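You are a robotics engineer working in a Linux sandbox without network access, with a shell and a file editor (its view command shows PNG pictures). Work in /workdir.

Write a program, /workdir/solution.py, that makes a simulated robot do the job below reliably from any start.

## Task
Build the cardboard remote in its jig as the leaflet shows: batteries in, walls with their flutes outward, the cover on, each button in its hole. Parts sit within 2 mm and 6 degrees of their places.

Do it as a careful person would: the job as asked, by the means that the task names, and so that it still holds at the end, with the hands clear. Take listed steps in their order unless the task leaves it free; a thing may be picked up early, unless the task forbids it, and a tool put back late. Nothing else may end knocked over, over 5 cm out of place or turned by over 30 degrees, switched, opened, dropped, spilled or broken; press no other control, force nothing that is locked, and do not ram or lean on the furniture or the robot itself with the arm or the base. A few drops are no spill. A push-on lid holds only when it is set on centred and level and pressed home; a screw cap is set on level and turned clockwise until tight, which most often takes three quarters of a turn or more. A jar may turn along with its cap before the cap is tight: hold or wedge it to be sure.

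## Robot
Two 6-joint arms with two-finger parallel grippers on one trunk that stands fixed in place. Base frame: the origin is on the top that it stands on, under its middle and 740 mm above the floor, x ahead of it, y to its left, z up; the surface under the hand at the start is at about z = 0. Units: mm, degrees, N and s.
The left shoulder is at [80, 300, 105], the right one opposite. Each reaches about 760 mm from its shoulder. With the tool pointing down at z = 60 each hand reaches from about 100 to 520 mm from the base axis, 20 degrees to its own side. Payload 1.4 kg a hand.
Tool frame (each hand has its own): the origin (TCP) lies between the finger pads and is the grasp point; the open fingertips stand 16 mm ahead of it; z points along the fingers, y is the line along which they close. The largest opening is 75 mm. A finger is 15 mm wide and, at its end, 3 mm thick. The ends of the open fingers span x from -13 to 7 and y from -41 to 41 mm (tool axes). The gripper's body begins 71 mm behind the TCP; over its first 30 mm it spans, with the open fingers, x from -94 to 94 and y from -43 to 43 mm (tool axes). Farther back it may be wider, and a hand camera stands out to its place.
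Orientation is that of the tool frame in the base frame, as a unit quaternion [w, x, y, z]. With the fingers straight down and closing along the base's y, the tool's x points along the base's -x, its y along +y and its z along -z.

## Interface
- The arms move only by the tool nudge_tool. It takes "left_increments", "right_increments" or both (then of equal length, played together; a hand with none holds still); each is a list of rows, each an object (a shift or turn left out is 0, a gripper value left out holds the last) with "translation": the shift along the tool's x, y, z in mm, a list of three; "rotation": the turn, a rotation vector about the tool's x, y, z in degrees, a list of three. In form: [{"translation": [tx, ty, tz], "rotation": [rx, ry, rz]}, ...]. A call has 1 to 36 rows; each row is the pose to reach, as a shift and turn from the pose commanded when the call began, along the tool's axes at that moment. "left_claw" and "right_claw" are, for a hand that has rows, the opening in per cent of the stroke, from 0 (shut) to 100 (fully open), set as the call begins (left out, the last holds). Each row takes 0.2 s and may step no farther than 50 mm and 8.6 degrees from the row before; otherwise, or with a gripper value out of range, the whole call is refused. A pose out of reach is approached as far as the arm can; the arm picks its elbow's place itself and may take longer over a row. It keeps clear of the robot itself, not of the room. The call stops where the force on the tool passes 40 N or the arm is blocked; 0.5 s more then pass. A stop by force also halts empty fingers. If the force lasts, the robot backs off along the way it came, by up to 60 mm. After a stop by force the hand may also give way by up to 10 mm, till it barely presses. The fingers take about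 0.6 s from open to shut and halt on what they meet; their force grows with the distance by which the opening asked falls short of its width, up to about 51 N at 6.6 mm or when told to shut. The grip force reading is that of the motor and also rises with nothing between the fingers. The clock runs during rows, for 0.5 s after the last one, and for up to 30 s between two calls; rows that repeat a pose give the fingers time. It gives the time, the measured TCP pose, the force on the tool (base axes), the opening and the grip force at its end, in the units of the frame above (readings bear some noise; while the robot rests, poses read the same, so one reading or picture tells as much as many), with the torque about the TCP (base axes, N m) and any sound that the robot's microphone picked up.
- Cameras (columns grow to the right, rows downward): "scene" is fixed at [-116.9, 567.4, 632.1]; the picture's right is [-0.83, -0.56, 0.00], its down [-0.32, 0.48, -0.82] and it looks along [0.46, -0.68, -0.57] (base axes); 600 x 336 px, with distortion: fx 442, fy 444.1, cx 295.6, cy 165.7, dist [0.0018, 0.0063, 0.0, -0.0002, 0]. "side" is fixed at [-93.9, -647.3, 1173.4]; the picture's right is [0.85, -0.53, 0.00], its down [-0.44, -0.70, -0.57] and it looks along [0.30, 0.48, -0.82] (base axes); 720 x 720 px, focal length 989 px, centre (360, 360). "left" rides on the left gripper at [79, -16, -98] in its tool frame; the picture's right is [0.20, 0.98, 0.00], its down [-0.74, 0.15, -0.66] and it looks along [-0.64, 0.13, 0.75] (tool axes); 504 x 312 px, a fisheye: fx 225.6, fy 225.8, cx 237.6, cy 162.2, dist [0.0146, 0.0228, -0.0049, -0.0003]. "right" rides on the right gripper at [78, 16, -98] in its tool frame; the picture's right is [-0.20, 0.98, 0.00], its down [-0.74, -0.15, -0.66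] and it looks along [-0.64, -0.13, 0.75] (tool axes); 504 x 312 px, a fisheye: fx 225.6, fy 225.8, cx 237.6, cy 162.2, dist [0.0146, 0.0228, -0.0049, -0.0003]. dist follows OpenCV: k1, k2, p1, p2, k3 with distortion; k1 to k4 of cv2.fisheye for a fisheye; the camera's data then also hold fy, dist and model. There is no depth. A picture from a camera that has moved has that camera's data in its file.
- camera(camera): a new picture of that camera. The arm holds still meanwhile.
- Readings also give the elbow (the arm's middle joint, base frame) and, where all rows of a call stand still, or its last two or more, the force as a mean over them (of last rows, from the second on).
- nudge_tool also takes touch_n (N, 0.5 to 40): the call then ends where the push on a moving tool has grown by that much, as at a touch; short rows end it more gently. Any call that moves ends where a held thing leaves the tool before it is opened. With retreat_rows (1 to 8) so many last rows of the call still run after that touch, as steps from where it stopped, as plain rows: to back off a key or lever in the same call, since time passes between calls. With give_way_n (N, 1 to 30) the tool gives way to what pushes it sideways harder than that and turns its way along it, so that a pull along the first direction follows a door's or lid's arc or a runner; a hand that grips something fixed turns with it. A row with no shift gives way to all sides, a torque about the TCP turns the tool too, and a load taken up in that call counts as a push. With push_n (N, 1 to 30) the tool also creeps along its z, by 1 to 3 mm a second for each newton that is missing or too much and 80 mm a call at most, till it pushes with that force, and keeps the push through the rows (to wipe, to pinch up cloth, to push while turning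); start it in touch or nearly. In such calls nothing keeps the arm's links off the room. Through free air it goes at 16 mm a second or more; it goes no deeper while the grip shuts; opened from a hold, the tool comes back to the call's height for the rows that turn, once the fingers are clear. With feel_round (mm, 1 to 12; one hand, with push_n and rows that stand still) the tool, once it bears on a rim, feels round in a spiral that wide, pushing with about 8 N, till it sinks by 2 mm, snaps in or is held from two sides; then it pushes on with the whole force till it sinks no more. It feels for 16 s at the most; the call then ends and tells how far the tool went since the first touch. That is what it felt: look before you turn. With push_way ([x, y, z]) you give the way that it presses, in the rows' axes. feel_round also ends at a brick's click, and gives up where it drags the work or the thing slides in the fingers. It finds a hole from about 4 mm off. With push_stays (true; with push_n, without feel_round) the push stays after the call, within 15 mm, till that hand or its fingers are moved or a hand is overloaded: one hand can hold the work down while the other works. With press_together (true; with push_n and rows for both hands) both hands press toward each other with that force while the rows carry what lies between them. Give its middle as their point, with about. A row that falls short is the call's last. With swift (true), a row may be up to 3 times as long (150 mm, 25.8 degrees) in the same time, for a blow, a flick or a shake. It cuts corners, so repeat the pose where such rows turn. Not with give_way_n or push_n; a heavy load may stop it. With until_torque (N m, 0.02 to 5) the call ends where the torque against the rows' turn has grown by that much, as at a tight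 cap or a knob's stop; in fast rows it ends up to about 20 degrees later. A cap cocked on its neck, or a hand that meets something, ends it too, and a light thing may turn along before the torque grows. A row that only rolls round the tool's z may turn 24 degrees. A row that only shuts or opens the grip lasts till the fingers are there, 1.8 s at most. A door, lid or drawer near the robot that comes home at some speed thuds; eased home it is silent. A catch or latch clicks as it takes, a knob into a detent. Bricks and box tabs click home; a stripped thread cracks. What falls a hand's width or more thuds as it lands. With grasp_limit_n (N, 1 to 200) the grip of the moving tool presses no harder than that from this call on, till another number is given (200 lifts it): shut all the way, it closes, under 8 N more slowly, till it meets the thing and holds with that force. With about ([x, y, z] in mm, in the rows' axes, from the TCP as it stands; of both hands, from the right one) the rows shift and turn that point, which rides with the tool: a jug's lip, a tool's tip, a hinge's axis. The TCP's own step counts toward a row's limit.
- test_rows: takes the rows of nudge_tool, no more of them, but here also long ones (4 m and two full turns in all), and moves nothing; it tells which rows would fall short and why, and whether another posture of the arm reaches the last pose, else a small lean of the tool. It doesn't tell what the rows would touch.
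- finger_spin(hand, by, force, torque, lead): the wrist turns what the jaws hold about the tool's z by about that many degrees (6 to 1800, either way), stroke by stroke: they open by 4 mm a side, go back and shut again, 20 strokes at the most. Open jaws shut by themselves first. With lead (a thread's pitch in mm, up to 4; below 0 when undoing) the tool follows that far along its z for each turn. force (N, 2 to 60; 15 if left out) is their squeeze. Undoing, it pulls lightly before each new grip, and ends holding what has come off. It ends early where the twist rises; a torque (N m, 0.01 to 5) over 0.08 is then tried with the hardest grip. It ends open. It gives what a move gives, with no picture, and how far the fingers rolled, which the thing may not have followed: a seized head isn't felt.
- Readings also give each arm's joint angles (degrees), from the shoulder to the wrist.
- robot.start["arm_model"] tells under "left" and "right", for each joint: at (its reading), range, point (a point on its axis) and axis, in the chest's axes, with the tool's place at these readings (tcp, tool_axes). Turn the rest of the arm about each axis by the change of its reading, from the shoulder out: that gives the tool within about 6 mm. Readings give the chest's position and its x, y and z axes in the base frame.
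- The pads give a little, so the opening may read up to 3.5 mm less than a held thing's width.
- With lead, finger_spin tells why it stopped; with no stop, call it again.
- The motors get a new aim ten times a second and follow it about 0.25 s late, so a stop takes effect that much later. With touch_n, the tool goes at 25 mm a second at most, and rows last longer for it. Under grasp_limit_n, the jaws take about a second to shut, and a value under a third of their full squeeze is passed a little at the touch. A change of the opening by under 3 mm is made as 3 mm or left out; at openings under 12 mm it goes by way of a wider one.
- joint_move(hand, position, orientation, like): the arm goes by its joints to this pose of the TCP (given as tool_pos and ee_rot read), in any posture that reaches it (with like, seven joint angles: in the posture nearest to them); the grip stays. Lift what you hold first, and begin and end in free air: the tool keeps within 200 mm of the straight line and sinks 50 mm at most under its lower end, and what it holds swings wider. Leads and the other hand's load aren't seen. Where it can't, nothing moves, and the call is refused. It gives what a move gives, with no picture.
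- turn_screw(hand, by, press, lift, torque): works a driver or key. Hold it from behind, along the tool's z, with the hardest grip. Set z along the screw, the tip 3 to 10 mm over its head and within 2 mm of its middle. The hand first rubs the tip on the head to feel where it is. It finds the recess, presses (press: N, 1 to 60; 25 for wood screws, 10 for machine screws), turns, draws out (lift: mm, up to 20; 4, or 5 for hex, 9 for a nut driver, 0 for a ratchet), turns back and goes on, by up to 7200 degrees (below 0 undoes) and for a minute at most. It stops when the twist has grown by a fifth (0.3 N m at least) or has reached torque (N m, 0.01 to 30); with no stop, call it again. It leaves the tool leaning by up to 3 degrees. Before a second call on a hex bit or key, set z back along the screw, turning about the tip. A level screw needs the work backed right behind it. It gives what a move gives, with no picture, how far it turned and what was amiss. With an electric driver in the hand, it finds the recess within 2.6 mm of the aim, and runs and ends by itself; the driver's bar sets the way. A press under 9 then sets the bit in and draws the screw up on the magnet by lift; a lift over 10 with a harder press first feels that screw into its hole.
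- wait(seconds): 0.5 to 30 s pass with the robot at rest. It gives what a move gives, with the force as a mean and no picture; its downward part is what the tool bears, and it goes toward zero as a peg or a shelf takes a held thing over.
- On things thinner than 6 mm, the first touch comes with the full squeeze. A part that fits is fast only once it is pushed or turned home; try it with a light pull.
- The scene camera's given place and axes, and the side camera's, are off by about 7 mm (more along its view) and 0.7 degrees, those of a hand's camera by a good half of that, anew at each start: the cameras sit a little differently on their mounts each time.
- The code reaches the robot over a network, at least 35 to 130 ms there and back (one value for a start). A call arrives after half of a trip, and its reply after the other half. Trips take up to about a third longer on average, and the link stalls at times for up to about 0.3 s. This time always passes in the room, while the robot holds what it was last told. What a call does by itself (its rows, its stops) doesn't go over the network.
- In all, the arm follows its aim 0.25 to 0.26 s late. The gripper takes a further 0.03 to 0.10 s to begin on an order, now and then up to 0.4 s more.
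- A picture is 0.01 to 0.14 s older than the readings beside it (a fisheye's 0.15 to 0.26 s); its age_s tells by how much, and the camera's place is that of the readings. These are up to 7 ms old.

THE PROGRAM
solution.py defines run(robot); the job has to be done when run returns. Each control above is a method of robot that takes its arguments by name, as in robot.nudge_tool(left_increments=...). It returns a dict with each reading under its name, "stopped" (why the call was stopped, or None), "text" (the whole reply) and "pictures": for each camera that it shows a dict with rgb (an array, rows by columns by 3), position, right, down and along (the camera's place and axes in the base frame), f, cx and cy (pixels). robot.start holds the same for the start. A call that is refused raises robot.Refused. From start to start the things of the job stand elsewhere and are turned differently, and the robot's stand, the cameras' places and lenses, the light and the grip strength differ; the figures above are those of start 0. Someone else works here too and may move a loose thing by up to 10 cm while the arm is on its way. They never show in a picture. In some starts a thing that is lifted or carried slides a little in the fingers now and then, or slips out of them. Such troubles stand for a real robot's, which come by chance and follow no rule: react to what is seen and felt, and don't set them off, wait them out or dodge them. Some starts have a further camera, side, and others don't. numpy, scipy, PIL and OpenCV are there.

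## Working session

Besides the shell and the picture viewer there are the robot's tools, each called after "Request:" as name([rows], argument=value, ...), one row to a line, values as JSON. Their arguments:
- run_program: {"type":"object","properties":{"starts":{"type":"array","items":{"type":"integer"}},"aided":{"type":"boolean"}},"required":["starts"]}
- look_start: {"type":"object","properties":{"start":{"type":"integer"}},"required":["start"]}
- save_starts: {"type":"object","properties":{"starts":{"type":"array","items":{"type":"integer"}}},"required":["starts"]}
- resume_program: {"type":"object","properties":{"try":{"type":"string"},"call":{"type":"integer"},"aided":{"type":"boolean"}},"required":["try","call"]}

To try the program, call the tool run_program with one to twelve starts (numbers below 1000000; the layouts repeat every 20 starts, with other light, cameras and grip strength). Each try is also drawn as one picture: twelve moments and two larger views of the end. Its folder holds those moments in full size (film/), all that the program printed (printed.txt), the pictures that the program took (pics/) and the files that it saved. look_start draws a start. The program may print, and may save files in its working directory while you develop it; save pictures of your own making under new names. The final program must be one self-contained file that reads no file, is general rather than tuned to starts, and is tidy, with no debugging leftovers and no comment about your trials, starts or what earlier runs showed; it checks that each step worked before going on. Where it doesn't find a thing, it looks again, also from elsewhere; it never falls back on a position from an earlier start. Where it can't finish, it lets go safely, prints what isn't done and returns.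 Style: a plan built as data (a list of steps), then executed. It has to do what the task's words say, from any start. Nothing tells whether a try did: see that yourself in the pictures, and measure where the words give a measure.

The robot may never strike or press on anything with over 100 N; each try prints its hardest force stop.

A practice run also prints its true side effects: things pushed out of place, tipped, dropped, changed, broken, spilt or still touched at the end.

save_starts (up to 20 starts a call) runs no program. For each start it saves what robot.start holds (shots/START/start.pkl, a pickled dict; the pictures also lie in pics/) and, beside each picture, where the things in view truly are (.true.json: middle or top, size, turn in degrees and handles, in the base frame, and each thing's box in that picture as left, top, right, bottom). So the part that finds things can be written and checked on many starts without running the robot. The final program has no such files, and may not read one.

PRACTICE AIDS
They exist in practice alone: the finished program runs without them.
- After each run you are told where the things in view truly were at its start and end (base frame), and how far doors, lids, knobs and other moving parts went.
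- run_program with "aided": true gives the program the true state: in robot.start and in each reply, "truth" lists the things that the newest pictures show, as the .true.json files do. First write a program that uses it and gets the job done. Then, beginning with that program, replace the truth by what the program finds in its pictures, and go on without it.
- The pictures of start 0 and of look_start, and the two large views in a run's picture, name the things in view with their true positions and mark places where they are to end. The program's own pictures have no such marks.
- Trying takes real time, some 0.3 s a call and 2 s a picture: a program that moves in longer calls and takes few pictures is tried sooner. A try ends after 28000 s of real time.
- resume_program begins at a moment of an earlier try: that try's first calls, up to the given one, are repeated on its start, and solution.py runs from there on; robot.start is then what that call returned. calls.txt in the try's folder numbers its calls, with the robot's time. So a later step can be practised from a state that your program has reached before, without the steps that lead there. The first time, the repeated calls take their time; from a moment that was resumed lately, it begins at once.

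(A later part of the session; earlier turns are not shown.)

```bash
cd /workdir; python3 -c "
import numpy, scipy, cv2, PIL; print(numpy.__version__, scipy.__version__, cv2.__version__, PIL.__version__)
import pkgutil
print([m.name for m in pkgutil.iter_modules() if 'site-packages' in str(m.module_finder)])
"; which gcc g++ cc; mkdir -p tmp; python3 -c "
import pickle, json, numpy as np, cv2
for i in range(20):
    s=pickle.load(open(f'shots/{i}/start.pkl','rb'))
    print(i, list(s['pictures']), s['left_tool_pos'], s['right_tool_pos'], s['chest position'], s['pictures']['scene']['position'], s['pictures']['scene']['rgb'].shape, s['pictures']['left']['rgb'].shape,s['pictures']['left']['f'], s['pictures'].get('side',{}).get('position'))
    T=json.load(open(f'shots/{i}/pics/000_scene.true.json'))['things']
    print('   ', '; '.join(f\"{t['name'][:2]}{t['name'].split()[-1][:2]} {t['centre'][0]:.0f},{t['centre'][1]:.0f},{t['centre'][2]:.0f} y{t['yaw']:.0f}\" for t in T))
    print('   ', sorted(set((t['name'],tuple(t['size'])) for t in T)))
"
```

```text
2.3.5 1.16.1 4.12.0 12.3.0
['OpenGL', 'PIL', 'absl', 'etils', 'fsspec', 'glfw', 'importlib_resources', 'mujoco', 'numpy', 'scipy', 'typing_extensions', 'zipp']
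0 ['scene', 'right', 'left', 'side'] [395.9, 295.5, 121.7] [398.6, -295.6, 124.4] [-0.1, -0.0, 105.1] [-116.9  567.4  632.1] (336, 600, 3) (312, 504, 3) 225.6 [ -93.9 -647.3 1173.4]
    lowa 449,180,21 y90; lowa 384,180,21 y-90; shwa 304,195,21 y0; shwa 304,255,21 y180; baba 324,115,16 y-135; baba 276,115,16 y-135; keco 454,-290,20 y-90; robu 329,-206,18 y-111; robu 301,-175,18 y59; arbu 323,-342,18 y-109; sqbu 304,1,18 y77; sqbu 295,-37,18 y163; sqbu 335,-149,18 y-6; sqbu 517,-314,18 y-96; babu 354,-276,18 y-18; babu 379,-352,18 y-65
    [('arrow button', (29.0, 29.0, 20.0)), ('bar button', (26.0, 12.0, 20.0)), ('battery', (10.0, 10.0, 44.0)), ('keypad cover', (210.0, 58.0, 9.0)), ('long wall', (205.0, 4.0, 22.0)), ('round button', (14.0, 14.0, 20.0)), ('short wall', (43.0, 4.0, 22.0)), ('square button', (13.0, 13.0, 20.0))]
1 ['scene', 'right', 'left', 'side'] [397.8, 295.7, 113.6] [396.4, -295.7, 124.1] [0.1, 0.0, 105.0] [-187.5  626.9  637.6] (336, 600, 3) (312, 504, 3) 225.6 [ 136.7  -53.  1031.5]
    lowa 449,330,21 y90; lowa 384,330,21 y-90; shwa 304,345,21 y0; shwa 304,405,21 y-180; baba 324,265,16 y-135; baba 276,265,16 y-135; keco 454,-140,20 y-90; robu 299,20,18 y68; robu 327,-131,18 y-114; arbu 314,-225,18 y-90; sqbu 306,-15,18 y-67; sqbu 352,-240,18 y136; sqbu 513,-133,18 y13; sqbu 326,197,18 y-113; babu 380,-145,18 y167; babu 295,-92,18 y75
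    [('arrow button', (29.0, 29.0, 20.0)), ('bar button', (26.0, 12.0, 20.0)), ('battery', (10.0, 10.0, 44.0)), ('keypad cover', (210.0, 58.0, 9.0)), ('long wall', (205.0, 4.0, 22.0)), ('round button', (14.0, 14.0, 20.0)), ('short wall', (43.0, 4.0, 22.0)), ('square button', (13.0, 13.0, 20.0))]
2 ['scene', 'right', 'left', 'side'] [396.3, 296.0, 127.3] [396.4, -295.3, 124.5] [0.0, 0.1, 105.0] [-136.7 -558.2  637.6] (336, 600, 3) (312, 504, 3) 225.6 [  96.    60.4 1027.4]
    lowa 449,280,21 y90; lowa 384,280,21 y-90; shwa 304,295,21 y0; shwa 304,355,21 y180; baba 324,215,16 y-138; baba 276,215,16 y-138; keco 454,-190,20 y-90; robu 335,108,18 y-85; robu 350,-206,18 y68; arbu 384,-155,18 y-140; sqbu 518,-185,18 y122; sqbu 325,146,18 y-82; sqbu 393,-235,18 y32; sqbu 321,-45,18 y61; babu 359,-298,18 y10; babu 330,53,18 y52
    [('arrow button', (29.0, 29.0, 20.0)), ('bar button', (26.0, 12.0, 20.0)), ('battery', (10.0, 10.0, 44.0)), ('keypad cover', (210.0, 58.0, 9.0)), ('long wall', (205.0, 4.0, 22.0)), ('round button', (14.0, 14.0, 20.0)), ('short wall', (43.0, 4.0, 22.0)), ('square button', (13.0, 13.0, 20.0))]
3 ['scene', 'right', 'left', 'side'] [395.8, 295.7, 121.2] [397.7, -295.8, 124.4] [0.1, 0.1, 105.0] [-331.9 -652.9  432.8] (336, 600, 3) (312, 504, 3) 225.6 [-143.5  384.3  806.1]
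    lowa 399,180,21 y90; lowa 334,180,21 y-90; shwa 254,195,21 y0; shwa 254,255,21 y180; baba 274,115,16 y-136; baba 226,115,16 y-136; keco 404,-290,20 y-90; robu 330,-260,18 y80; robu 267,-288,18 y-53; arbu 288,-412,15 y6; sqbu 296,-368,18 y-34; sqbu 270,-156,18 y36; sqbu 291,-237,18 y-94; sqbu 329,-320,18 y-7; babu 345,-392,18 y-159; babu 271,-22,18 y-47
    [('arrow button', (29.0, 29.0, 20.0)), ('bar button', (26.0, 12.0, 20.0)), ('battery', (10.0, 10.0, 44.0)), ('keypad cover', (210.0, 58.0, 9.0)), ('long wall', (205.0, 4.0, 22.0)), ('round button', (14.0, 14.0, 20.0)), ('short wall', (43.0, 4.0, 22.0)), ('square button', (13.0, 13.0, 20.0))]
4 ['scene', 'right', 'left', 'side'] [397.2, 295.6, 107.3] [397.1, -295.3, 124.4] [0.1, 0.1, 104.9] [ -48.3 -316.7  889.3] (336, 600, 3) (312, 504, 3) 225.6 [ 542.7  755.  1169.8]
    lowa 449,330,21 y90; lowa 384,330,21 y-90; shwa 304,345,21 y0; shwa 304,405,21 y180; baba 324,265,16 y-142; baba 276,265,16 y-142; keco 454,-140,20 y-90; robu 299,59,18 y89; robu 513,-218,18 y-58; arbu 371,-136,18 y-4; sqbu 393,-55,18 y-116; sqbu 338,28,18 y157; sqbu 514,-126,18 y-159; sqbu 324,136,18 y-5; babu 394,-181,18 y92; babu 363,-235,18 y162
    [('arrow button', (29.0, 29.0, 20.0)), ('bar button', (26.0, 12.0, 20.0)), ('battery', (10.0, 10.0, 44.0)), ('keypad cover', (210.0, 58.0, 9.0)), ('long wall', (205.0, 4.0, 22.0)), ('round button', (14.0, 14.0, 20.0)), ('short wall', (43.0, 4.0, 22.0)), ('square button', (13.0, 13.0, 20.0))]
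5 ['scene', 'right', 'left', 'side'] [396.1, 295.2, 129.8] [396.5, -295.1, 124.2] [-0.0, 0.2, 105.1] [ -46.8 -636.5  696.1] (336, 600, 3) (312, 504, 3) 225.6 [-75.9 -19.5 985.2]
    lowa 399,230,21 y90; lowa 334,230,21 y-90; shwa 254,245,21 y0; shwa 254,305,21 y-180; baba 274,165,16 y-134; baba 226,165,16 y-134; keco 404,-240,20 y-90; robu 270,63,18 y135; robu 336,-272,18 y-143; arbu 264,-325,18 y-90; sqbu 489,-293,7 y41; sqbu 281,-283,18 y51; sqbu 313,-306,18 y61; sqbu 332,-217,18 y-34; babu 287,-240,18 y-155; babu 262,-84,18 y59
    [('arrow button', (29.0, 29.0, 20.0)), ('bar button', (26.0, 12.0, 20.0)), ('battery', (10.0, 10.0, 44.0)), ('keypad cover', (210.0, 58.0, 9.0)), ('long wall', (205.0, 4.0, 22.0)), ('round button', (14.0, 14.0, 20.0)), ('short wall', (43.0, 4.0, 22.0)), ('square button', (13.0, 13.0, 20.0))]
6 ['scene', 'right', 'left', 'side'] [396.4, 295.5, 127.0] [396.4, -296.0, 124.4] [-0.1, -0.0, 104.8] [-163.7  585.   653.4] (336, 600, 3) (312, 504, 3) 225.6 [ 113.   -80.7 1016.5]
    lowa 449,280,21 y90; lowa 384,280,21 y-90; shwa 304,295,21 y0; shwa 304,355,21 y180; baba 324,215,16 y-134; baba 276,215,16 y-134; keco 454,-190,20 y-90; robu 325,34,18 y58; robu 296,-31,18 y-30; arbu 340,-278,18 y-84; sqbu 382,-87,18 y115; sqbu 298,85,18 y45; sqbu 399,-304,18 y6; sqbu 309,-71,18 y22; babu 335,-191,18 y64; babu 318,-148,18 y-132
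    [('arrow button', (29.0, 29.0, 20.0)), ('bar button', (26.0, 12.0, 20.0)), ('battery', (10.0, 10.0, 44.0)), ('keypad cover', (210.0, 58.0, 9.0)), ('long wall', (205.0, 4.0, 22.0)), ('round button', (14.0, 14.0, 20.0)), ('short wall', (43.0, 4.0, 22.0)), ('square button', (13.0, 13.0, 20.0))]
7 ['scene', 'right', 'left', 'side'] [397.7, 295.0, 121.4] [397.8, -295.8, 124.6] [-0.0, 0.0, 105.0] [-254.9 -495.4  625.4] (336, 600, 3) (312, 504, 3) 225.6 [187.3 865.6 623.9]
    lowa 399,380,21 y90; lowa 334,380,21 y-90; shwa 254,395,21 y0; shwa 254,455,21 y180; baba 274,315,16 y-134; baba 226,315,16 y-134; keco 404,-90,20 y-90; robu 328,-101,18 y-32; robu 270,58,18 y-31; arbu 248,-7,18 y58; sqbu 291,-39,18 y40; sqbu 297,14,18 y82; sqbu 324,-177,18 y-90; sqbu 267,177,18 y-168; babu 456,-122,18 y-64; babu 246,220,18 y104
    [('arrow button', (29.0, 29.0, 20.0)), ('bar button', (26.0, 12.0, 20.0)), ('battery', (10.0, 10.0, 44.0)), ('keypad cover', (210.0, 58.0, 9.0)), ('long wall', (205.0, 4.0, 22.0)), ('round button', (14.0, 14.0, 20.0)), ('short wall', (43.0, 4.0, 22.0)), ('square button', (13.0, 13.0, 20.0))]
8 ['scene', 'right', 'left', 'side'] [396.3, 296.2, 120.9] [396.8, -295.4, 124.2] [-0.0, -0.0, 104.9] [-162.6 -550.2  642.5] (336, 600, 3) (312, 504, 3) 225.6 [ 123.2   68.3 1033.6]
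    lowa 449,280,21 y90; lowa 384,280,21 y-90; shwa 304,295,21 y0; shwa 304,355,21 y-180; baba 324,215,16 y-136; baba 276,215,16 y-136; keco 454,-190,20 y-90; robu 297,99,18 y-71; robu 374,-233,18 y-90; arbu 333,-327,15 y-179; sqbu 351,-85,18 y40; sqbu 357,-147,18 y5; sqbu 311,-50,18 y-95; sqbu 331,26,18 y119; babu 389,-279,18 y77; babu 387,-108,18 y-23
    [('arrow button', (29.0, 29.0, 20.0)), ('bar button', (26.0, 12.0, 20.0)), ('battery', (10.0, 10.0, 44.0)), ('keypad cover', (210.0, 58.0, 9.0)), ('long wall', (205.0, 4.0, 22.0)), ('round button', (14.0, 14.0, 20.0)), ('short wall', (43.0, 4.0, 22.0)), ('square button', (13.0, 13.0, 20.0))]
9 ['scene', 'right', 'left', 'side'] [396.0, 295.3, 129.1] [397.4, -295.3, 124.1] [0.2, 0.1, 105.1] [  62.9  -12.5 1026.4] (336, 600, 3) (312, 504, 3) 225.6 [-276.8  562.3 1111.1]
    lowa 399,230,21 y90; lowa 334,230,21 y-90; shwa 254,245,21 y0; shwa 254,305,21 y180; baba 274,165,16 y-137; baba 226,165,16 y-137; keco 404,-240,20 y-90; robu 268,-92,18 y26; robu 348,-353,18 y-100; arbu 289,-323,18 y-113; sqbu 460,-230,18 y-156; sqbu 274,33,18 y94; sqbu 275,-247,18 y-169; sqbu 337,-324,18 y177; babu 269,-191,18 y104; babu 273,-11,18 y19
    [('arrow button', (29.0, 29.0, 20.0)), ('bar button', (26.0, 12.0, 20.0)), ('battery', (10.0, 10.0, 44.0)), ('keypad cover', (210.0, 58.0, 9.0)), ('long wall', (205.0, 4.0, 22.0)), ('round button', (14.0, 14.0, 20.0)), ('short wall', (43.0, 4.0, 22.0)), ('square button', (13.0, 13.0, 20.0))]
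10 ['scene', 'right', 'left', 'side'] [396.5, 296.0, 120.9] [396.6, -295.6, 124.0] [-0.1, 0.0, 105.0] [-211.7 -600.6 1141.1] (336, 600, 3) (312, 504, 3) 225.6 [-105.3  622.8 1140.8]
    lowa 399,230,21 y90; lowa 334,230,21 y-90; shwa 254,245,21 y0; shwa 254,305,21 y-180; baba 274,165,16 y-131; baba 226,165,16 y-131; keco 404,-240,20 y-90; robu 253,64,18 y-130; robu 312,-372,7 y1; arbu 264,-325,18 y-90; sqbu 316,-181,18 y-103; sqbu 288,36,18 y103; sqbu 285,-118,18 y-63; sqbu 285,8,18 y179; babu 266,-55,18 y-97; babu 278,-262,18 y-69
    [('arrow button', (29.0, 29.0, 20.0)), ('bar button', (26.0, 12.0, 20.0)), ('battery', (10.0, 10.0, 44.0)), ('keypad cover', (210.0, 58.0, 9.0)), ('long wall', (205.0, 4.0, 22.0)), ('round button', (14.0, 14.0, 20.0)), ('short wall', (43.0, 4.0, 22.0)), ('square button', (13.0, 13.0, 20.0))]
11 ['scene', 'right', 'left', 'side'] [392.4, 295.1, 121.4] [398.0, -295.8, 123.8] [-0.0, -0.2, 105.0] [197.2 787.1 396. ] (336, 600, 3) (312, 504, 3) 225.6 [-243.8  659.9 1019.3]
    lowa 449,180,21 y90; lowa 384,180,21 y-90; shwa 304,195,21 y0; shwa 304,255,21 y180; baba 324,115,16 y-139; baba 276,115,16 y-139; keco 454,-290,20 y-90; robu 318,-369,18 y-90; robu 315,-105,18 y175; arbu 379,-253,18 y119; sqbu 518,-308,18 y-53; sqbu 302,11,18 y-83; sqbu 385,-335,18 y135; sqbu 309,-58,18 y-127; babu 373,-379,18 y-91; babu 371,-294,18 y-170
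    [('arrow button', (29.0, 29.0, 20.0)), ('bar button', (26.0, 12.0, 20.0)), ('battery', (10.0, 10.0, 44.0)), ('keypad cover', (210.0, 58.0, 9.0)), ('long wall', (205.0, 4.0, 22.0)), ('round button', (14.0, 14.0, 20.0)), ('short wall', (43.0, 4.0, 22.0)), ('square button', (13.0, 13.0, 20.0))]
12 ['scene', 'right', 'left', 'side'] [396.6, 295.7, 129.8] [396.8, -295.4, 124.5] [-0.1, 0.1, 105.0] [ 59.6 805.3 352.1] (336, 600, 3) (312, 504, 3) 225.6 [ -71.1  771.5 1047.6]
    lowa 399,230,21 y90; lowa 334,230,21 y-90; shwa 254,245,21 y0; shwa 254,305,21 y180; baba 274,165,16 y-137; baba 226,165,16 y-137; keco 404,-240,20 y-90; robu 266,-10,18 y170; robu 272,-108,18 y-134; arbu 290,-339,18 y25; sqbu 351,-283,18 y-9; sqbu 295,-167,18 y-132; sqbu 457,-309,18 y-156; sqbu 354,-221,18 y-70; babu 275,-235,18 y-104; babu 244,-145,18 y-157
    [('arrow button', (29.0, 29.0, 20.0)), ('bar button', (26.0, 12.0, 20.0)), ('battery', (10.0, 10.0, 44.0)), ('keypad cover', (210.0, 58.0, 9.0)), ('long wall', (205.0, 4.0, 22.0)), ('round button', (14.0, 14.0, 20.0)), ('short wall', (43.0, 4.0, 22.0)), ('square button', (13.0, 13.0, 20.0))]
13 ['scene', 'right', 'left', 'side'] [394.9, 295.4, 122.2] [393.3, -295.8, 125.6] [0.1, -0.0, 105.0] [-75.5  -3.8 987.4] (336, 600, 3) (312, 504, 3) 225.6 [-171.4  786.4 1003.1]
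    lowa 399,230,21 y90; lowa 334,230,21 y-90; shwa 254,245,21 y0; shwa 254,305,21 y-180; baba 274,165,16 y-136; baba 226,165,16 y-136; keco 404,-240,20 y-90; robu 309,-214,18 y-21; robu 299,-327,18 y-83; arbu 264,-325,18 y-90; sqbu 463,-303,18 y-73; sqbu 272,-15,18 y-94; sqbu 352,-309,18 y-70; sqbu 297,-180,18 y170; babu 307,-138,18 y-43; babu 246,23,18 y164
    [('arrow button', (29.0, 29.0, 20.0)), ('bar button', (26.0, 12.0, 20.0)), ('battery', (10.0, 10.0, 44.0)), ('keypad cover', (210.0, 58.0, 9.0)), ('long wall', (205.0, 4.0, 22.0)), ('round button', (14.0, 14.0, 20.0)), ('short wall', (43.0, 4.0, 22.0)), ('square button', (13.0, 13.0, 20.0))]
14 ['scene', 'right', 'left', 'side'] [396.3, 295.2, 121.8] [396.4, -295.1, 124.5] [0.0, -0.2, 104.9] [296.1 734.2 475.7] (336, 600, 3) (312, 504, 3) 225.6 [-103.2  423.2  820.6]
    lowa 349,180,21 y90; lowa 284,180,21 y-90; shwa 204,195,21 y0; shwa 204,255,21 y-180; baba 224,115,16 y-135; baba 176,115,16 y-135; keco 354,-290,20 y-90; robu 255,-248,18 y-16; robu 244,-295,18 y-15; arbu 214,-375,18 y-90; sqbu 438,-317,7 y90; sqbu 226,26,18 y-13; sqbu 403,-282,18 y80; sqbu 217,-119,18 y104; babu 214,-307,18 y-90; babu 267,-414,15 y117
    [('arrow button', (29.0, 29.0, 20.0)), ('bar button', (26.0, 12.0, 20.0)), ('battery', (10.0, 10.0, 44.0)), ('keypad cover', (210.0, 58.0, 9.0)), ('long wall', (205.0, 4.0, 22.0)), ('round button', (14.0, 14.0, 20.0)), ('short wall', (43.0, 4.0, 22.0)), ('square button', (13.0, 13.0, 20.0))]
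15 ['scene', 'right', 'left', 'side'] [396.7, 294.9, 131.6] [392.9, -295.7, 127.7] [0.0, -0.0, 105.1] [228.8 815.  402.9] (336, 600, 3) (312, 504, 3) 225.6 [-233.9  569.3 1127.4]
    lowa 399,230,21 y90; lowa 334,230,21 y-90; shwa 254,245,21 y0; shwa 254,305,21 y-180; baba 274,165,16 y-141; baba 226,165,16 y-141; keco 404,-240,20 y-90; robu 348,-349,18 y36; robu 299,-310,18 y-4; arbu 264,-325,18 y-90; sqbu 313,-162,18 y-25; sqbu 290,-114,18 y-173; sqbu 296,-227,18 y33; sqbu 352,-237,18 y67; babu 270,-283,18 y4; babu 465,-255,18 y112
    [('arrow button', (29.0, 29.0, 20.0)), ('bar button', (26.0, 12.0, 20.0)), ('battery', (10.0, 10.0, 44.0)), ('keypad cover', (210.0, 58.0, 9.0)), ('long wall', (205.0, 4.0, 22.0)), ('round button', (14.0, 14.0, 20.0)), ('short wall', (43.0, 4.0, 22.0)), ('square button', (13.0, 13.0, 20.0))]
16 ['scene', 'right', 'left', 'side'] [396.5, 295.7, 121.0] [396.3, -295.8, 124.4] [-0.1, -0.0, 104.9] [  60.9   49.3 1021. ] (336, 600, 3) (312, 504, 3) 225.6 [-172.9  660.  1140. ]
    lowa 449,330,21 y90; lowa 384,330,21 y-90; shwa 304,345,21 y0; shwa 304,405,21 y180; baba 324,265,16 y-139; baba 276,265,16 y-140; keco 454,-140,20 y-90; robu 343,-172,18 y161; robu 312,-102,18 y143; arbu 324,-238,18 y-118; sqbu 308,-68,18 y150; sqbu 384,-225,18 y-21; sqbu 343,-62,18 y-76; sqbu 295,-139,18 y92; babu 511,-162,18 y-92; babu 352,-130,18 y-128
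    [('arrow button', (29.0, 29.0, 20.0)), ('bar button', (26.0, 12.0, 20.0)), ('battery', (10.0, 10.0, 44.0)), ('keypad cover', (210.0, 58.0, 9.0)), ('long wall', (205.0, 4.0, 22.0)), ('round button', (14.0, 14.0, 20.0)), ('short wall', (43.0, 4.0, 22.0)), ('square button', (13.0, 13.0, 20.0))]
17 ['scene', 'right', 'left', 'side'] [396.6, 295.3, 113.9] [398.0, -295.6, 126.1] [-0.2, 0.0, 105.1] [-17.3  16.  994.3] (336, 600, 3) (312, 504, 3) 225.6 [ 381.3 -605.5  850.3]
    lowa 449,180,21 y90; lowa 384,180,21 y-90; shwa 304,195,21 y0; shwa 304,255,21 y180; baba 324,115,16 y-129; baba 276,115,16 y-129; keco 454,-290,20 y-90; robu 301,36,18 y151; robu 333,-3,18 y176; arbu 307,-122,18 y-19; sqbu 343,-253,18 y83; sqbu 391,-375,18 y-47; sqbu 307,-192,18 y44; sqbu 323,66,18 y158; babu 324,-353,18 y101; babu 354,-218,18 y-84
    [('arrow button', (29.0, 29.0, 20.0)), ('bar button', (26.0, 12.0, 20.0)), ('battery', (10.0, 10.0, 44.0)), ('keypad cover', (210.0, 58.0, 9.0)), ('long wall', (205.0, 4.0, 22.0)), ('round button', (14.0, 14.0, 20.0)), ('short wall', (43.0, 4.0, 22.0)), ('square button', (13.0, 13.0, 20.0))]
18 ['scene', 'right', 'left', 'side'] [398.1, 295.2, 121.0] [396.9, -295.8, 124.7] [-0.1, 0.2, 105.1] [ 46.4 888.6 315. ] (336, 600, 3) (312, 504, 3) 225.6 [  68.7 1425.7 1035.2]
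    lowa 449,330,21 y90; lowa 384,330,21 y-90; shwa 304,345,21 y0; shwa 304,405,21 y180; baba 324,265,16 y-130; baba 276,265,16 y-130; keco 454,-140,20 y-90; robu 325,41,18 y-138; robu 295,88,18 y175; arbu 315,-252,18 y140; sqbu 313,-89,18 y26; sqbu 348,-80,18 y-159; sqbu 362,-111,18 y150; sqbu 533,-149,7 y88; babu 300,147,18 y71; babu 303,-17,18 y21
    [('arrow button', (29.0, 29.0, 20.0)), ('bar button', (26.0, 12.0, 20.0)), ('battery', (10.0, 10.0, 44.0)), ('keypad cover', (210.0, 58.0, 9.0)), ('long wall', (205.0, 4.0, 22.0)), ('round button', (14.0, 14.0, 20.0)), ('short wall', (43.0, 4.0, 22.0)), ('square button', (13.0, 13.0, 20.0))]
19 ['scene', 'right', 'left', 'side'] [396.1, 295.7, 121.2] [396.5, -295.6, 124.7] [-0.1, -0.2, 105.1] [-144.9 -364.4  804.4] (336, 600, 3) (312, 504, 3) 225.6 [-343.5  706.5 1048.9]
    lowa 449,380,21 y90; lowa 384,380,21 y-90; shwa 304,395,21 y0; shwa 304,455,21 y180; baba 324,315,16 y-134; baba 276,315,16 y-134; keco 454,-90,20 y-90; robu 326,37,18 y51; robu 369,-1,18 y7; arbu 353,-89,18 y178; sqbu 397,-93,18 y12; sqbu 320,213,18 y178; sqbu 360,-219,7 y-166; sqbu 366,-39,18 y-75; babu 320,-10,18 y-70; babu 304,85,18 y-58
    [('arrow button', (29.0, 29.0, 20.0)), ('bar button', (26.0, 12.0, 20.0)), ('battery', (10.0, 10.0, 44.0)), ('keypad cover', (210.0, 58.0, 9.0)), ('long wall', (205.0, 4.0, 22.0)), ('round button', (14.0, 14.0, 20.0)), ('short wall', (43.0, 4.0, 22.0)), ('square button', (13.0, 13.0, 20.0))]which: no gcc in (/usr/local/sbin:/usr/local/bin:/usr/sbin:/usr/bin:/sbin:/bin)
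which: no g++ in (/usr/local/sbin:/usr/local/bin:/usr/sbin:/usr/bin:/sbin:/bin)
which: no cc in (/usr/local/sbin:/usr/local/bin:/usr/sbin:/usr/bin:/sbin:/bin)
```

```bash
cd /workdir; python3 -c "
import pickle, json, numpy as np, cv2
for k in range(0,20,4):
    ims=[cv2.imread(f'shots/{i}/pics/000_side.png') for i in range(k,k+4)]
    cv2.imwrite(f'tmp/side{k}.png', np.vstack([np.hstack(ims[:2]),np.hstack(ims[2:])]))
"
```

```text
(no output)
```

View /workdir/tmp/side0.png

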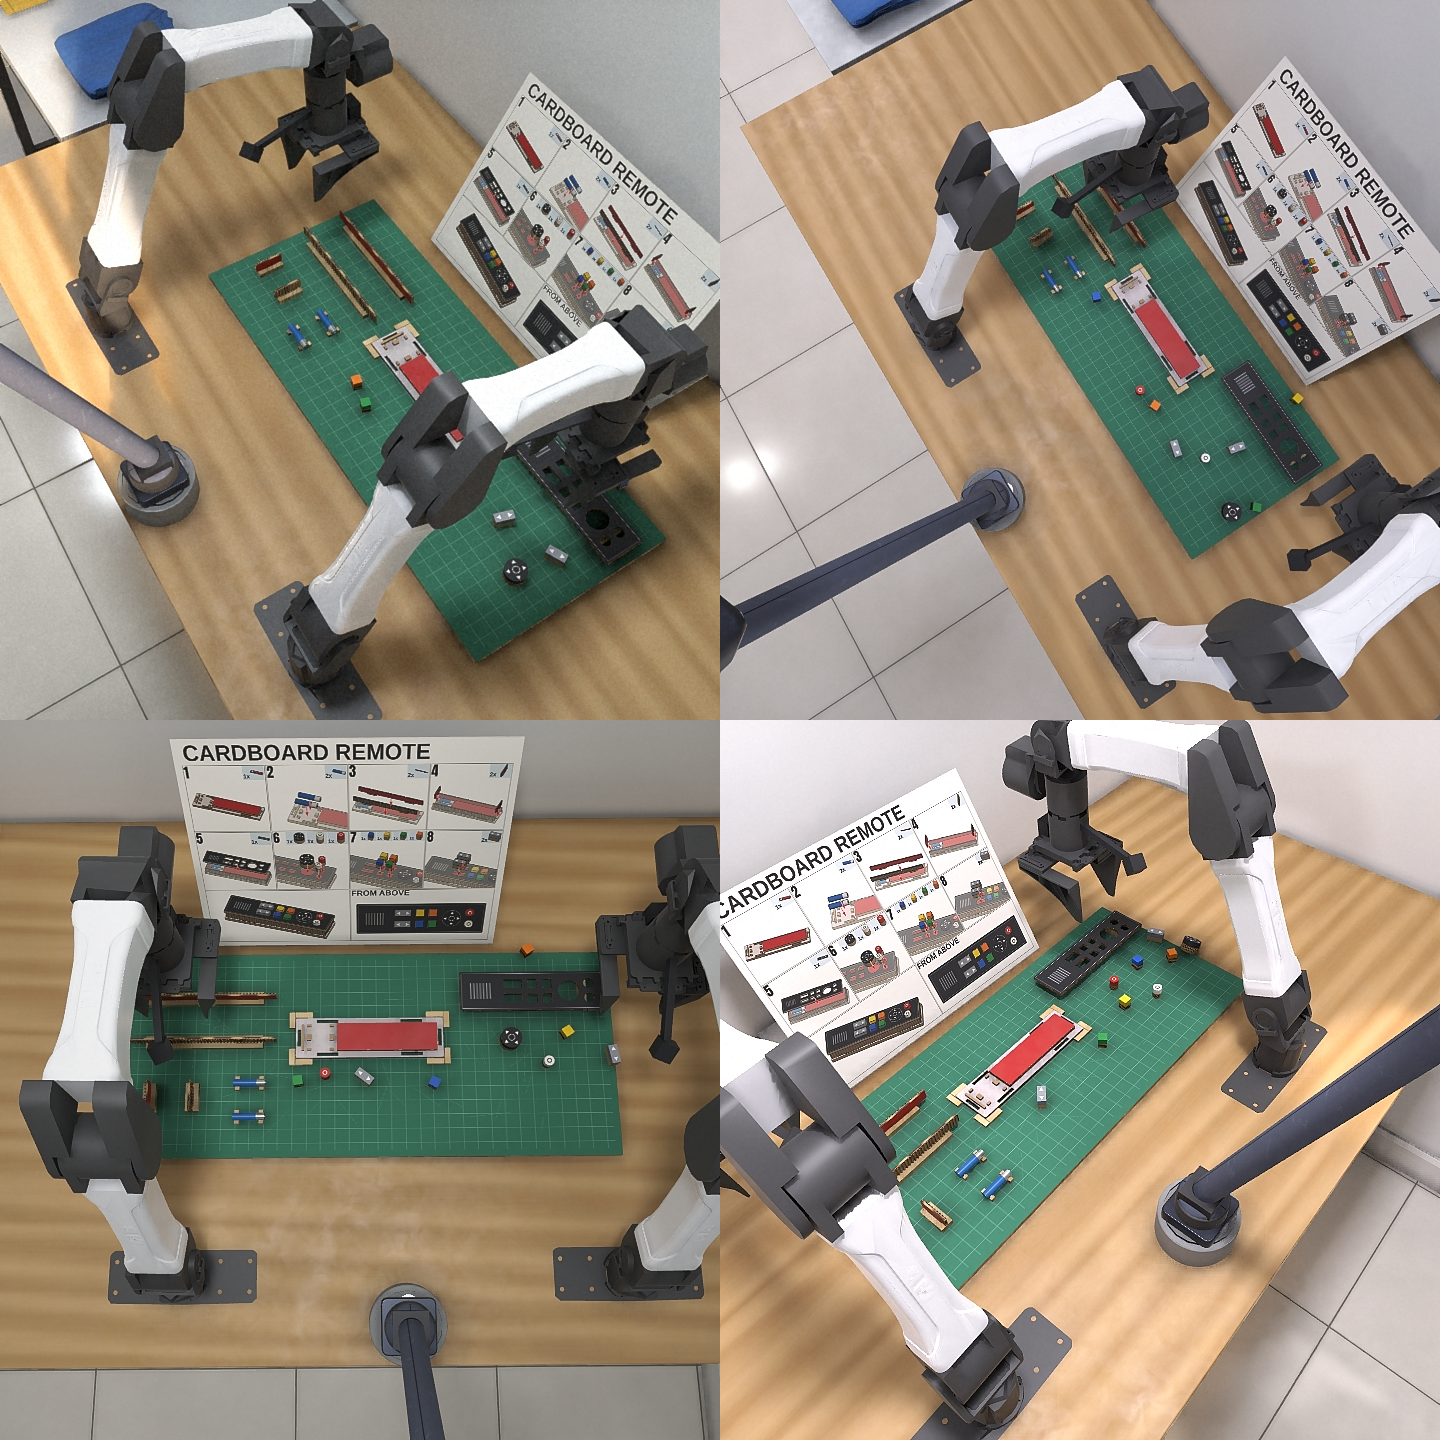

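```bash
cd /workdir; cat > tmp/crop.py <<'E'
import sys, cv2
f,x0,y0,x1,y1,s,o=sys.argv[1],*map(int,sys.argv[2:6]),float(sys.argv[6]),sys.argv[7]
im=cv2.imread(f)[y0:y1,x0:x1]
cv2.imwrite(o,cv2.resize(im,None,fx=s,fy=s,interpolation=cv2.INTER_CUBIC))
E
python3 tmp/crop.py shots/2/pics/000_side.png 160 10 540 240 3.6 tmp/a.png; python3 tmp/crop.py shots/2/pics/000_side.png 130 220 630 420 3 tmp/b.png
```

```text
(no output)
```

View /workdir/tmp/a.png

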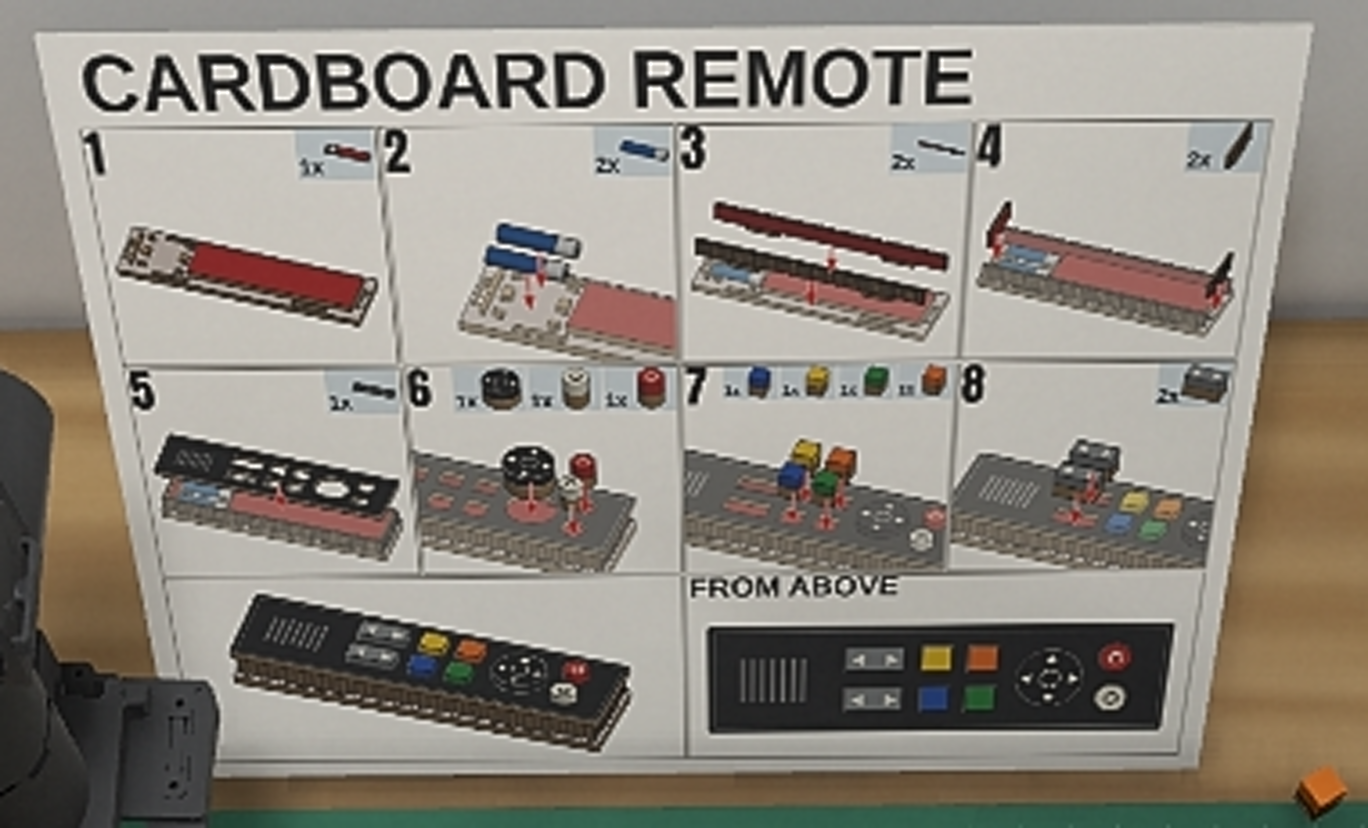

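View /workdir/tmp/b.png

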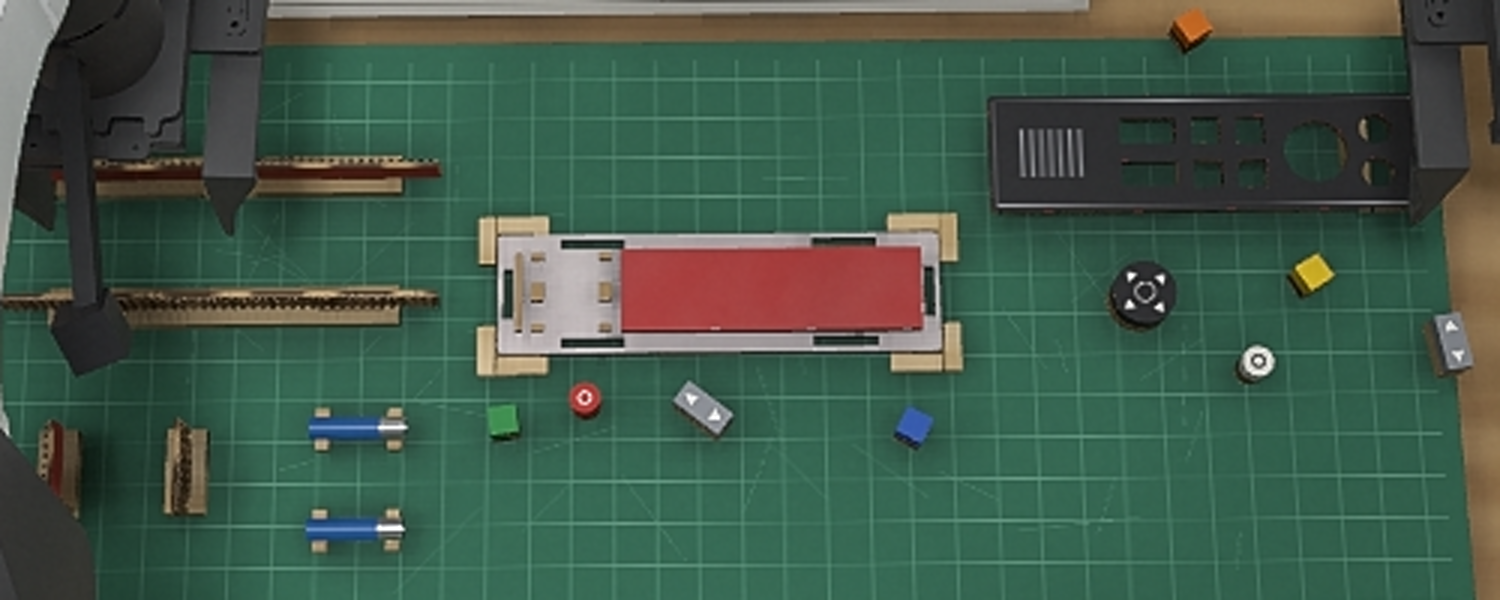

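Request:
look_start(start=2)

```text
t: 0.0
left_tool_pos: [396.3, 296.0, 127.3]
left_ee_rot: [-0.004, -0.002, 1.0, -0.003]
left_ft_force: [0.7, 0.0, -0.5]
left_wrist_torque: [0.01, 0.01, -0.01]
left_gripper_width: 75.0
left_grip_force: 0.1
left_joint angles: [0.4, 24.9, 0.0, 73.7, 81.8, 89.6, 0.6]
left_elbow: [190.9, 299.0, 345.0]
right_tool_pos: [396.4, -295.3, 124.5]
right_ee_rot: [-0.009, 0.0, 1.0, 0.003]
right_ft_force: [0.3, -0.8, -0.1]
right_wrist_torque: [0.04, -0.02, -0.01]
right_gripper_width: 75.0
right_grip_force: 0.0
right_joint angles: [0.5, 25.4, 0.0, 73.7, 81.9, 89.6, 0.5]
right_elbow: [193.2, -299.1, 343.0]
chest position: [0.0, 0.1, 105.0]
chest axes: [[1.0, 0.0, 0.0], [0.0, 1.0, 0.0], [0.0, 0.0, 1.0]]
pictures: runs/002_start2/pics/000_scene.png, runs/002_start2/pics/000_right.png, runs/002_start2/pics/000_left.png, runs/002_start2/pics/000_side.png
```

View /workdir/runs/002_start2/pics/000_side.png

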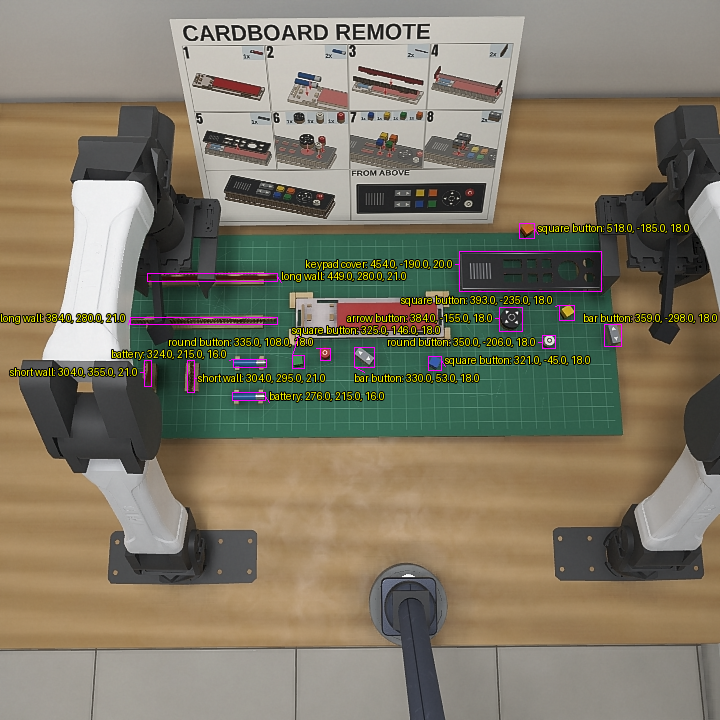

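View /workdir/tmp/side4.png

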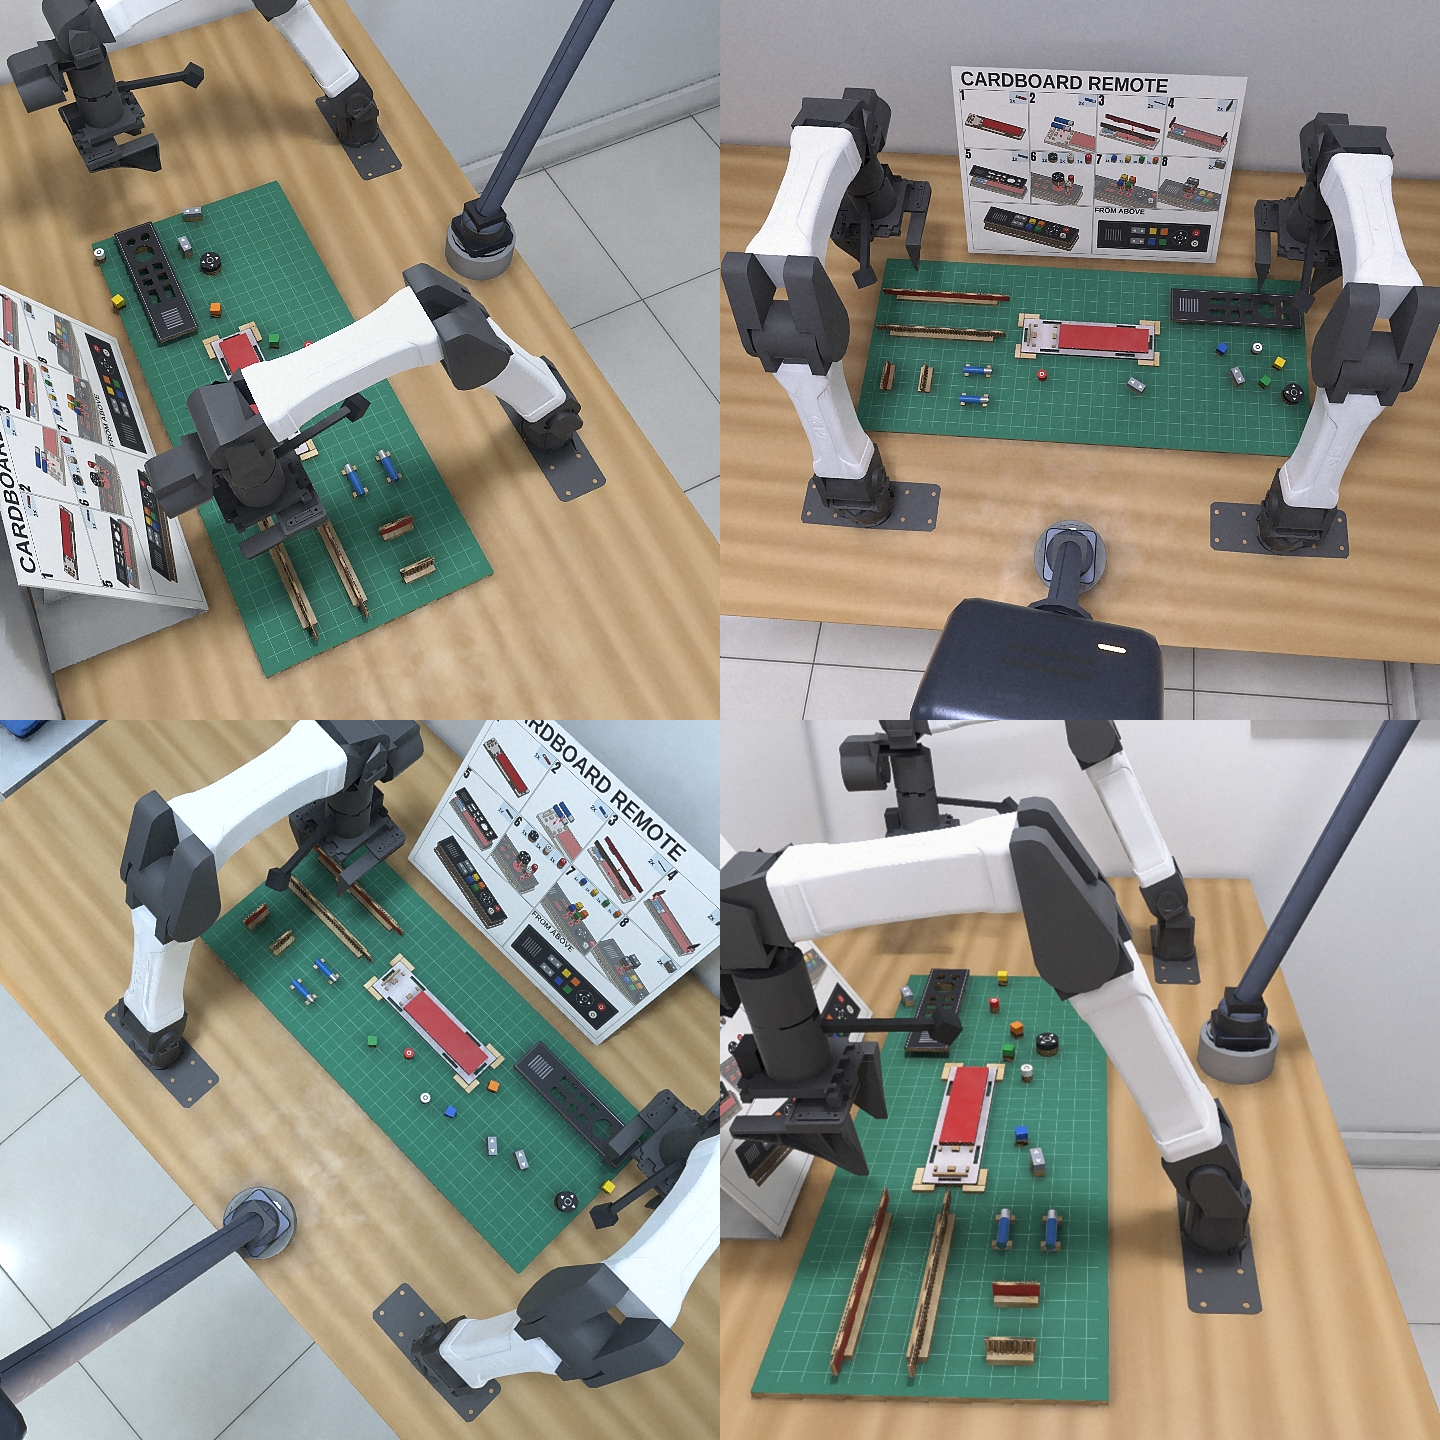

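```bash
cd /workdir; cat > tmp/odd.py <<'E'
import pickle, json, numpy as np, cv2
tiles=[]
for i in range(20):
    T=json.load(open(f'shots/{i}/pics/000_scene.true.json'))['things']
    cov=[t for t in T if 'cover' in t['name']][0]['centre']
    for k,t in enumerate(T):
        if 'button' in t['name'] and (t['tilt']!=0 or t['centre'][2]!=18):
            print(i,cov,t)
            row=[]
            for c in ['scene','side','right']:
                tt=json.load(open(f'shots/{i}/pics/000_{c}.true.json'))['things'][k]
                if 'box' in tt:
                    b=tt['box']; im=cv2.imread(f'shots/{i}/pics/000_{c}.png')
                    p=cv2.getRectSubPix(im,(50,50),((b[0]+b[2])/2,(b[1]+b[3])/2))
                    row.append(cv2.resize(p,(200,200),interpolation=cv2.INTER_CUBIC))
                else: row.append(np.zeros((200,200,3),np.uint8))
            tiles.append(np.vstack(row))
cv2.imwrite('tmp/a.png',np.hstack(tiles))
E
python3 tmp/odd.py
```

```text
3 [404.0, -290.0, 20.0] {'name': 'arrow button', 'centre': [288.0, -412.0, 15.0], 'size': [29.0, 29.0, 20.0], 'yaw': 6.0, 'tilt': 30, 'foot_top_z': [-1.0, 32.0], 'box': [455, 266, 479, 288]}
5 [404.0, -240.0, 20.0] {'name': 'square button', 'centre': [489.0, -293.0, 7.0], 'size': [13.0, 13.0, 20.0], 'yaw': 41.0, 'tilt': 90, 'foot_top_z': [0.0, 13.0], 'box': [434, 238, 445, 249]}
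8 [454.0, -190.0, 20.0] {'name': 'arrow button', 'centre': [333.0, -327.0, 15.0], 'size': [29.0, 29.0, 20.0], 'yaw': -179.0, 'tilt': 90, 'foot_top_z': [-4.0, 34.0], 'box': [436, 284, 455, 305]}
10 [404.0, -240.0, 20.0] {'name': 'round button', 'centre': [312.0, -372.0, 7.0], 'size': [14.0, 14.0, 20.0], 'yaw': 1.0, 'tilt': 90, 'foot_top_z': [0.0, 14.0], 'box': [395, 267, 404, 276]}
14 [354.0, -290.0, 20.0] {'name': 'square button', 'centre': [438.0, -317.0, 7.0], 'size': [13.0, 13.0, 20.0], 'yaw': 90.0, 'tilt': 90, 'foot_top_z': [0.0, 13.0], 'box': [160, 138, 169, 144]}
14 [354.0, -290.0, 20.0] {'name': 'bar button', 'centre': [267.0, -414.0, 15.0], 'size': [26.0, 12.0, 20.0], 'yaw': 117.0, 'tilt': 27, 'foot_top_z': [-1.0, 30.0], 'box': [224, 115, 232, 123]}
18 [454.0, -140.0, 20.0] {'name': 'square button', 'centre': [533.0, -149.0, 7.0], 'size': [13.0, 13.0, 20.0], 'yaw': 88.0, 'tilt': 90, 'foot_top_z': [0.0, 13.0], 'box': [253, 167, 262, 174]}
19 [454.0, -90.0, 20.0] {'name': 'square button', 'centre': [360.0, -219.0, 7.0], 'size': [13.0, 13.0, 20.0], 'yaw': -166.0, 'tilt': 90, 'foot_top_z': [0.0, 13.0]}
```

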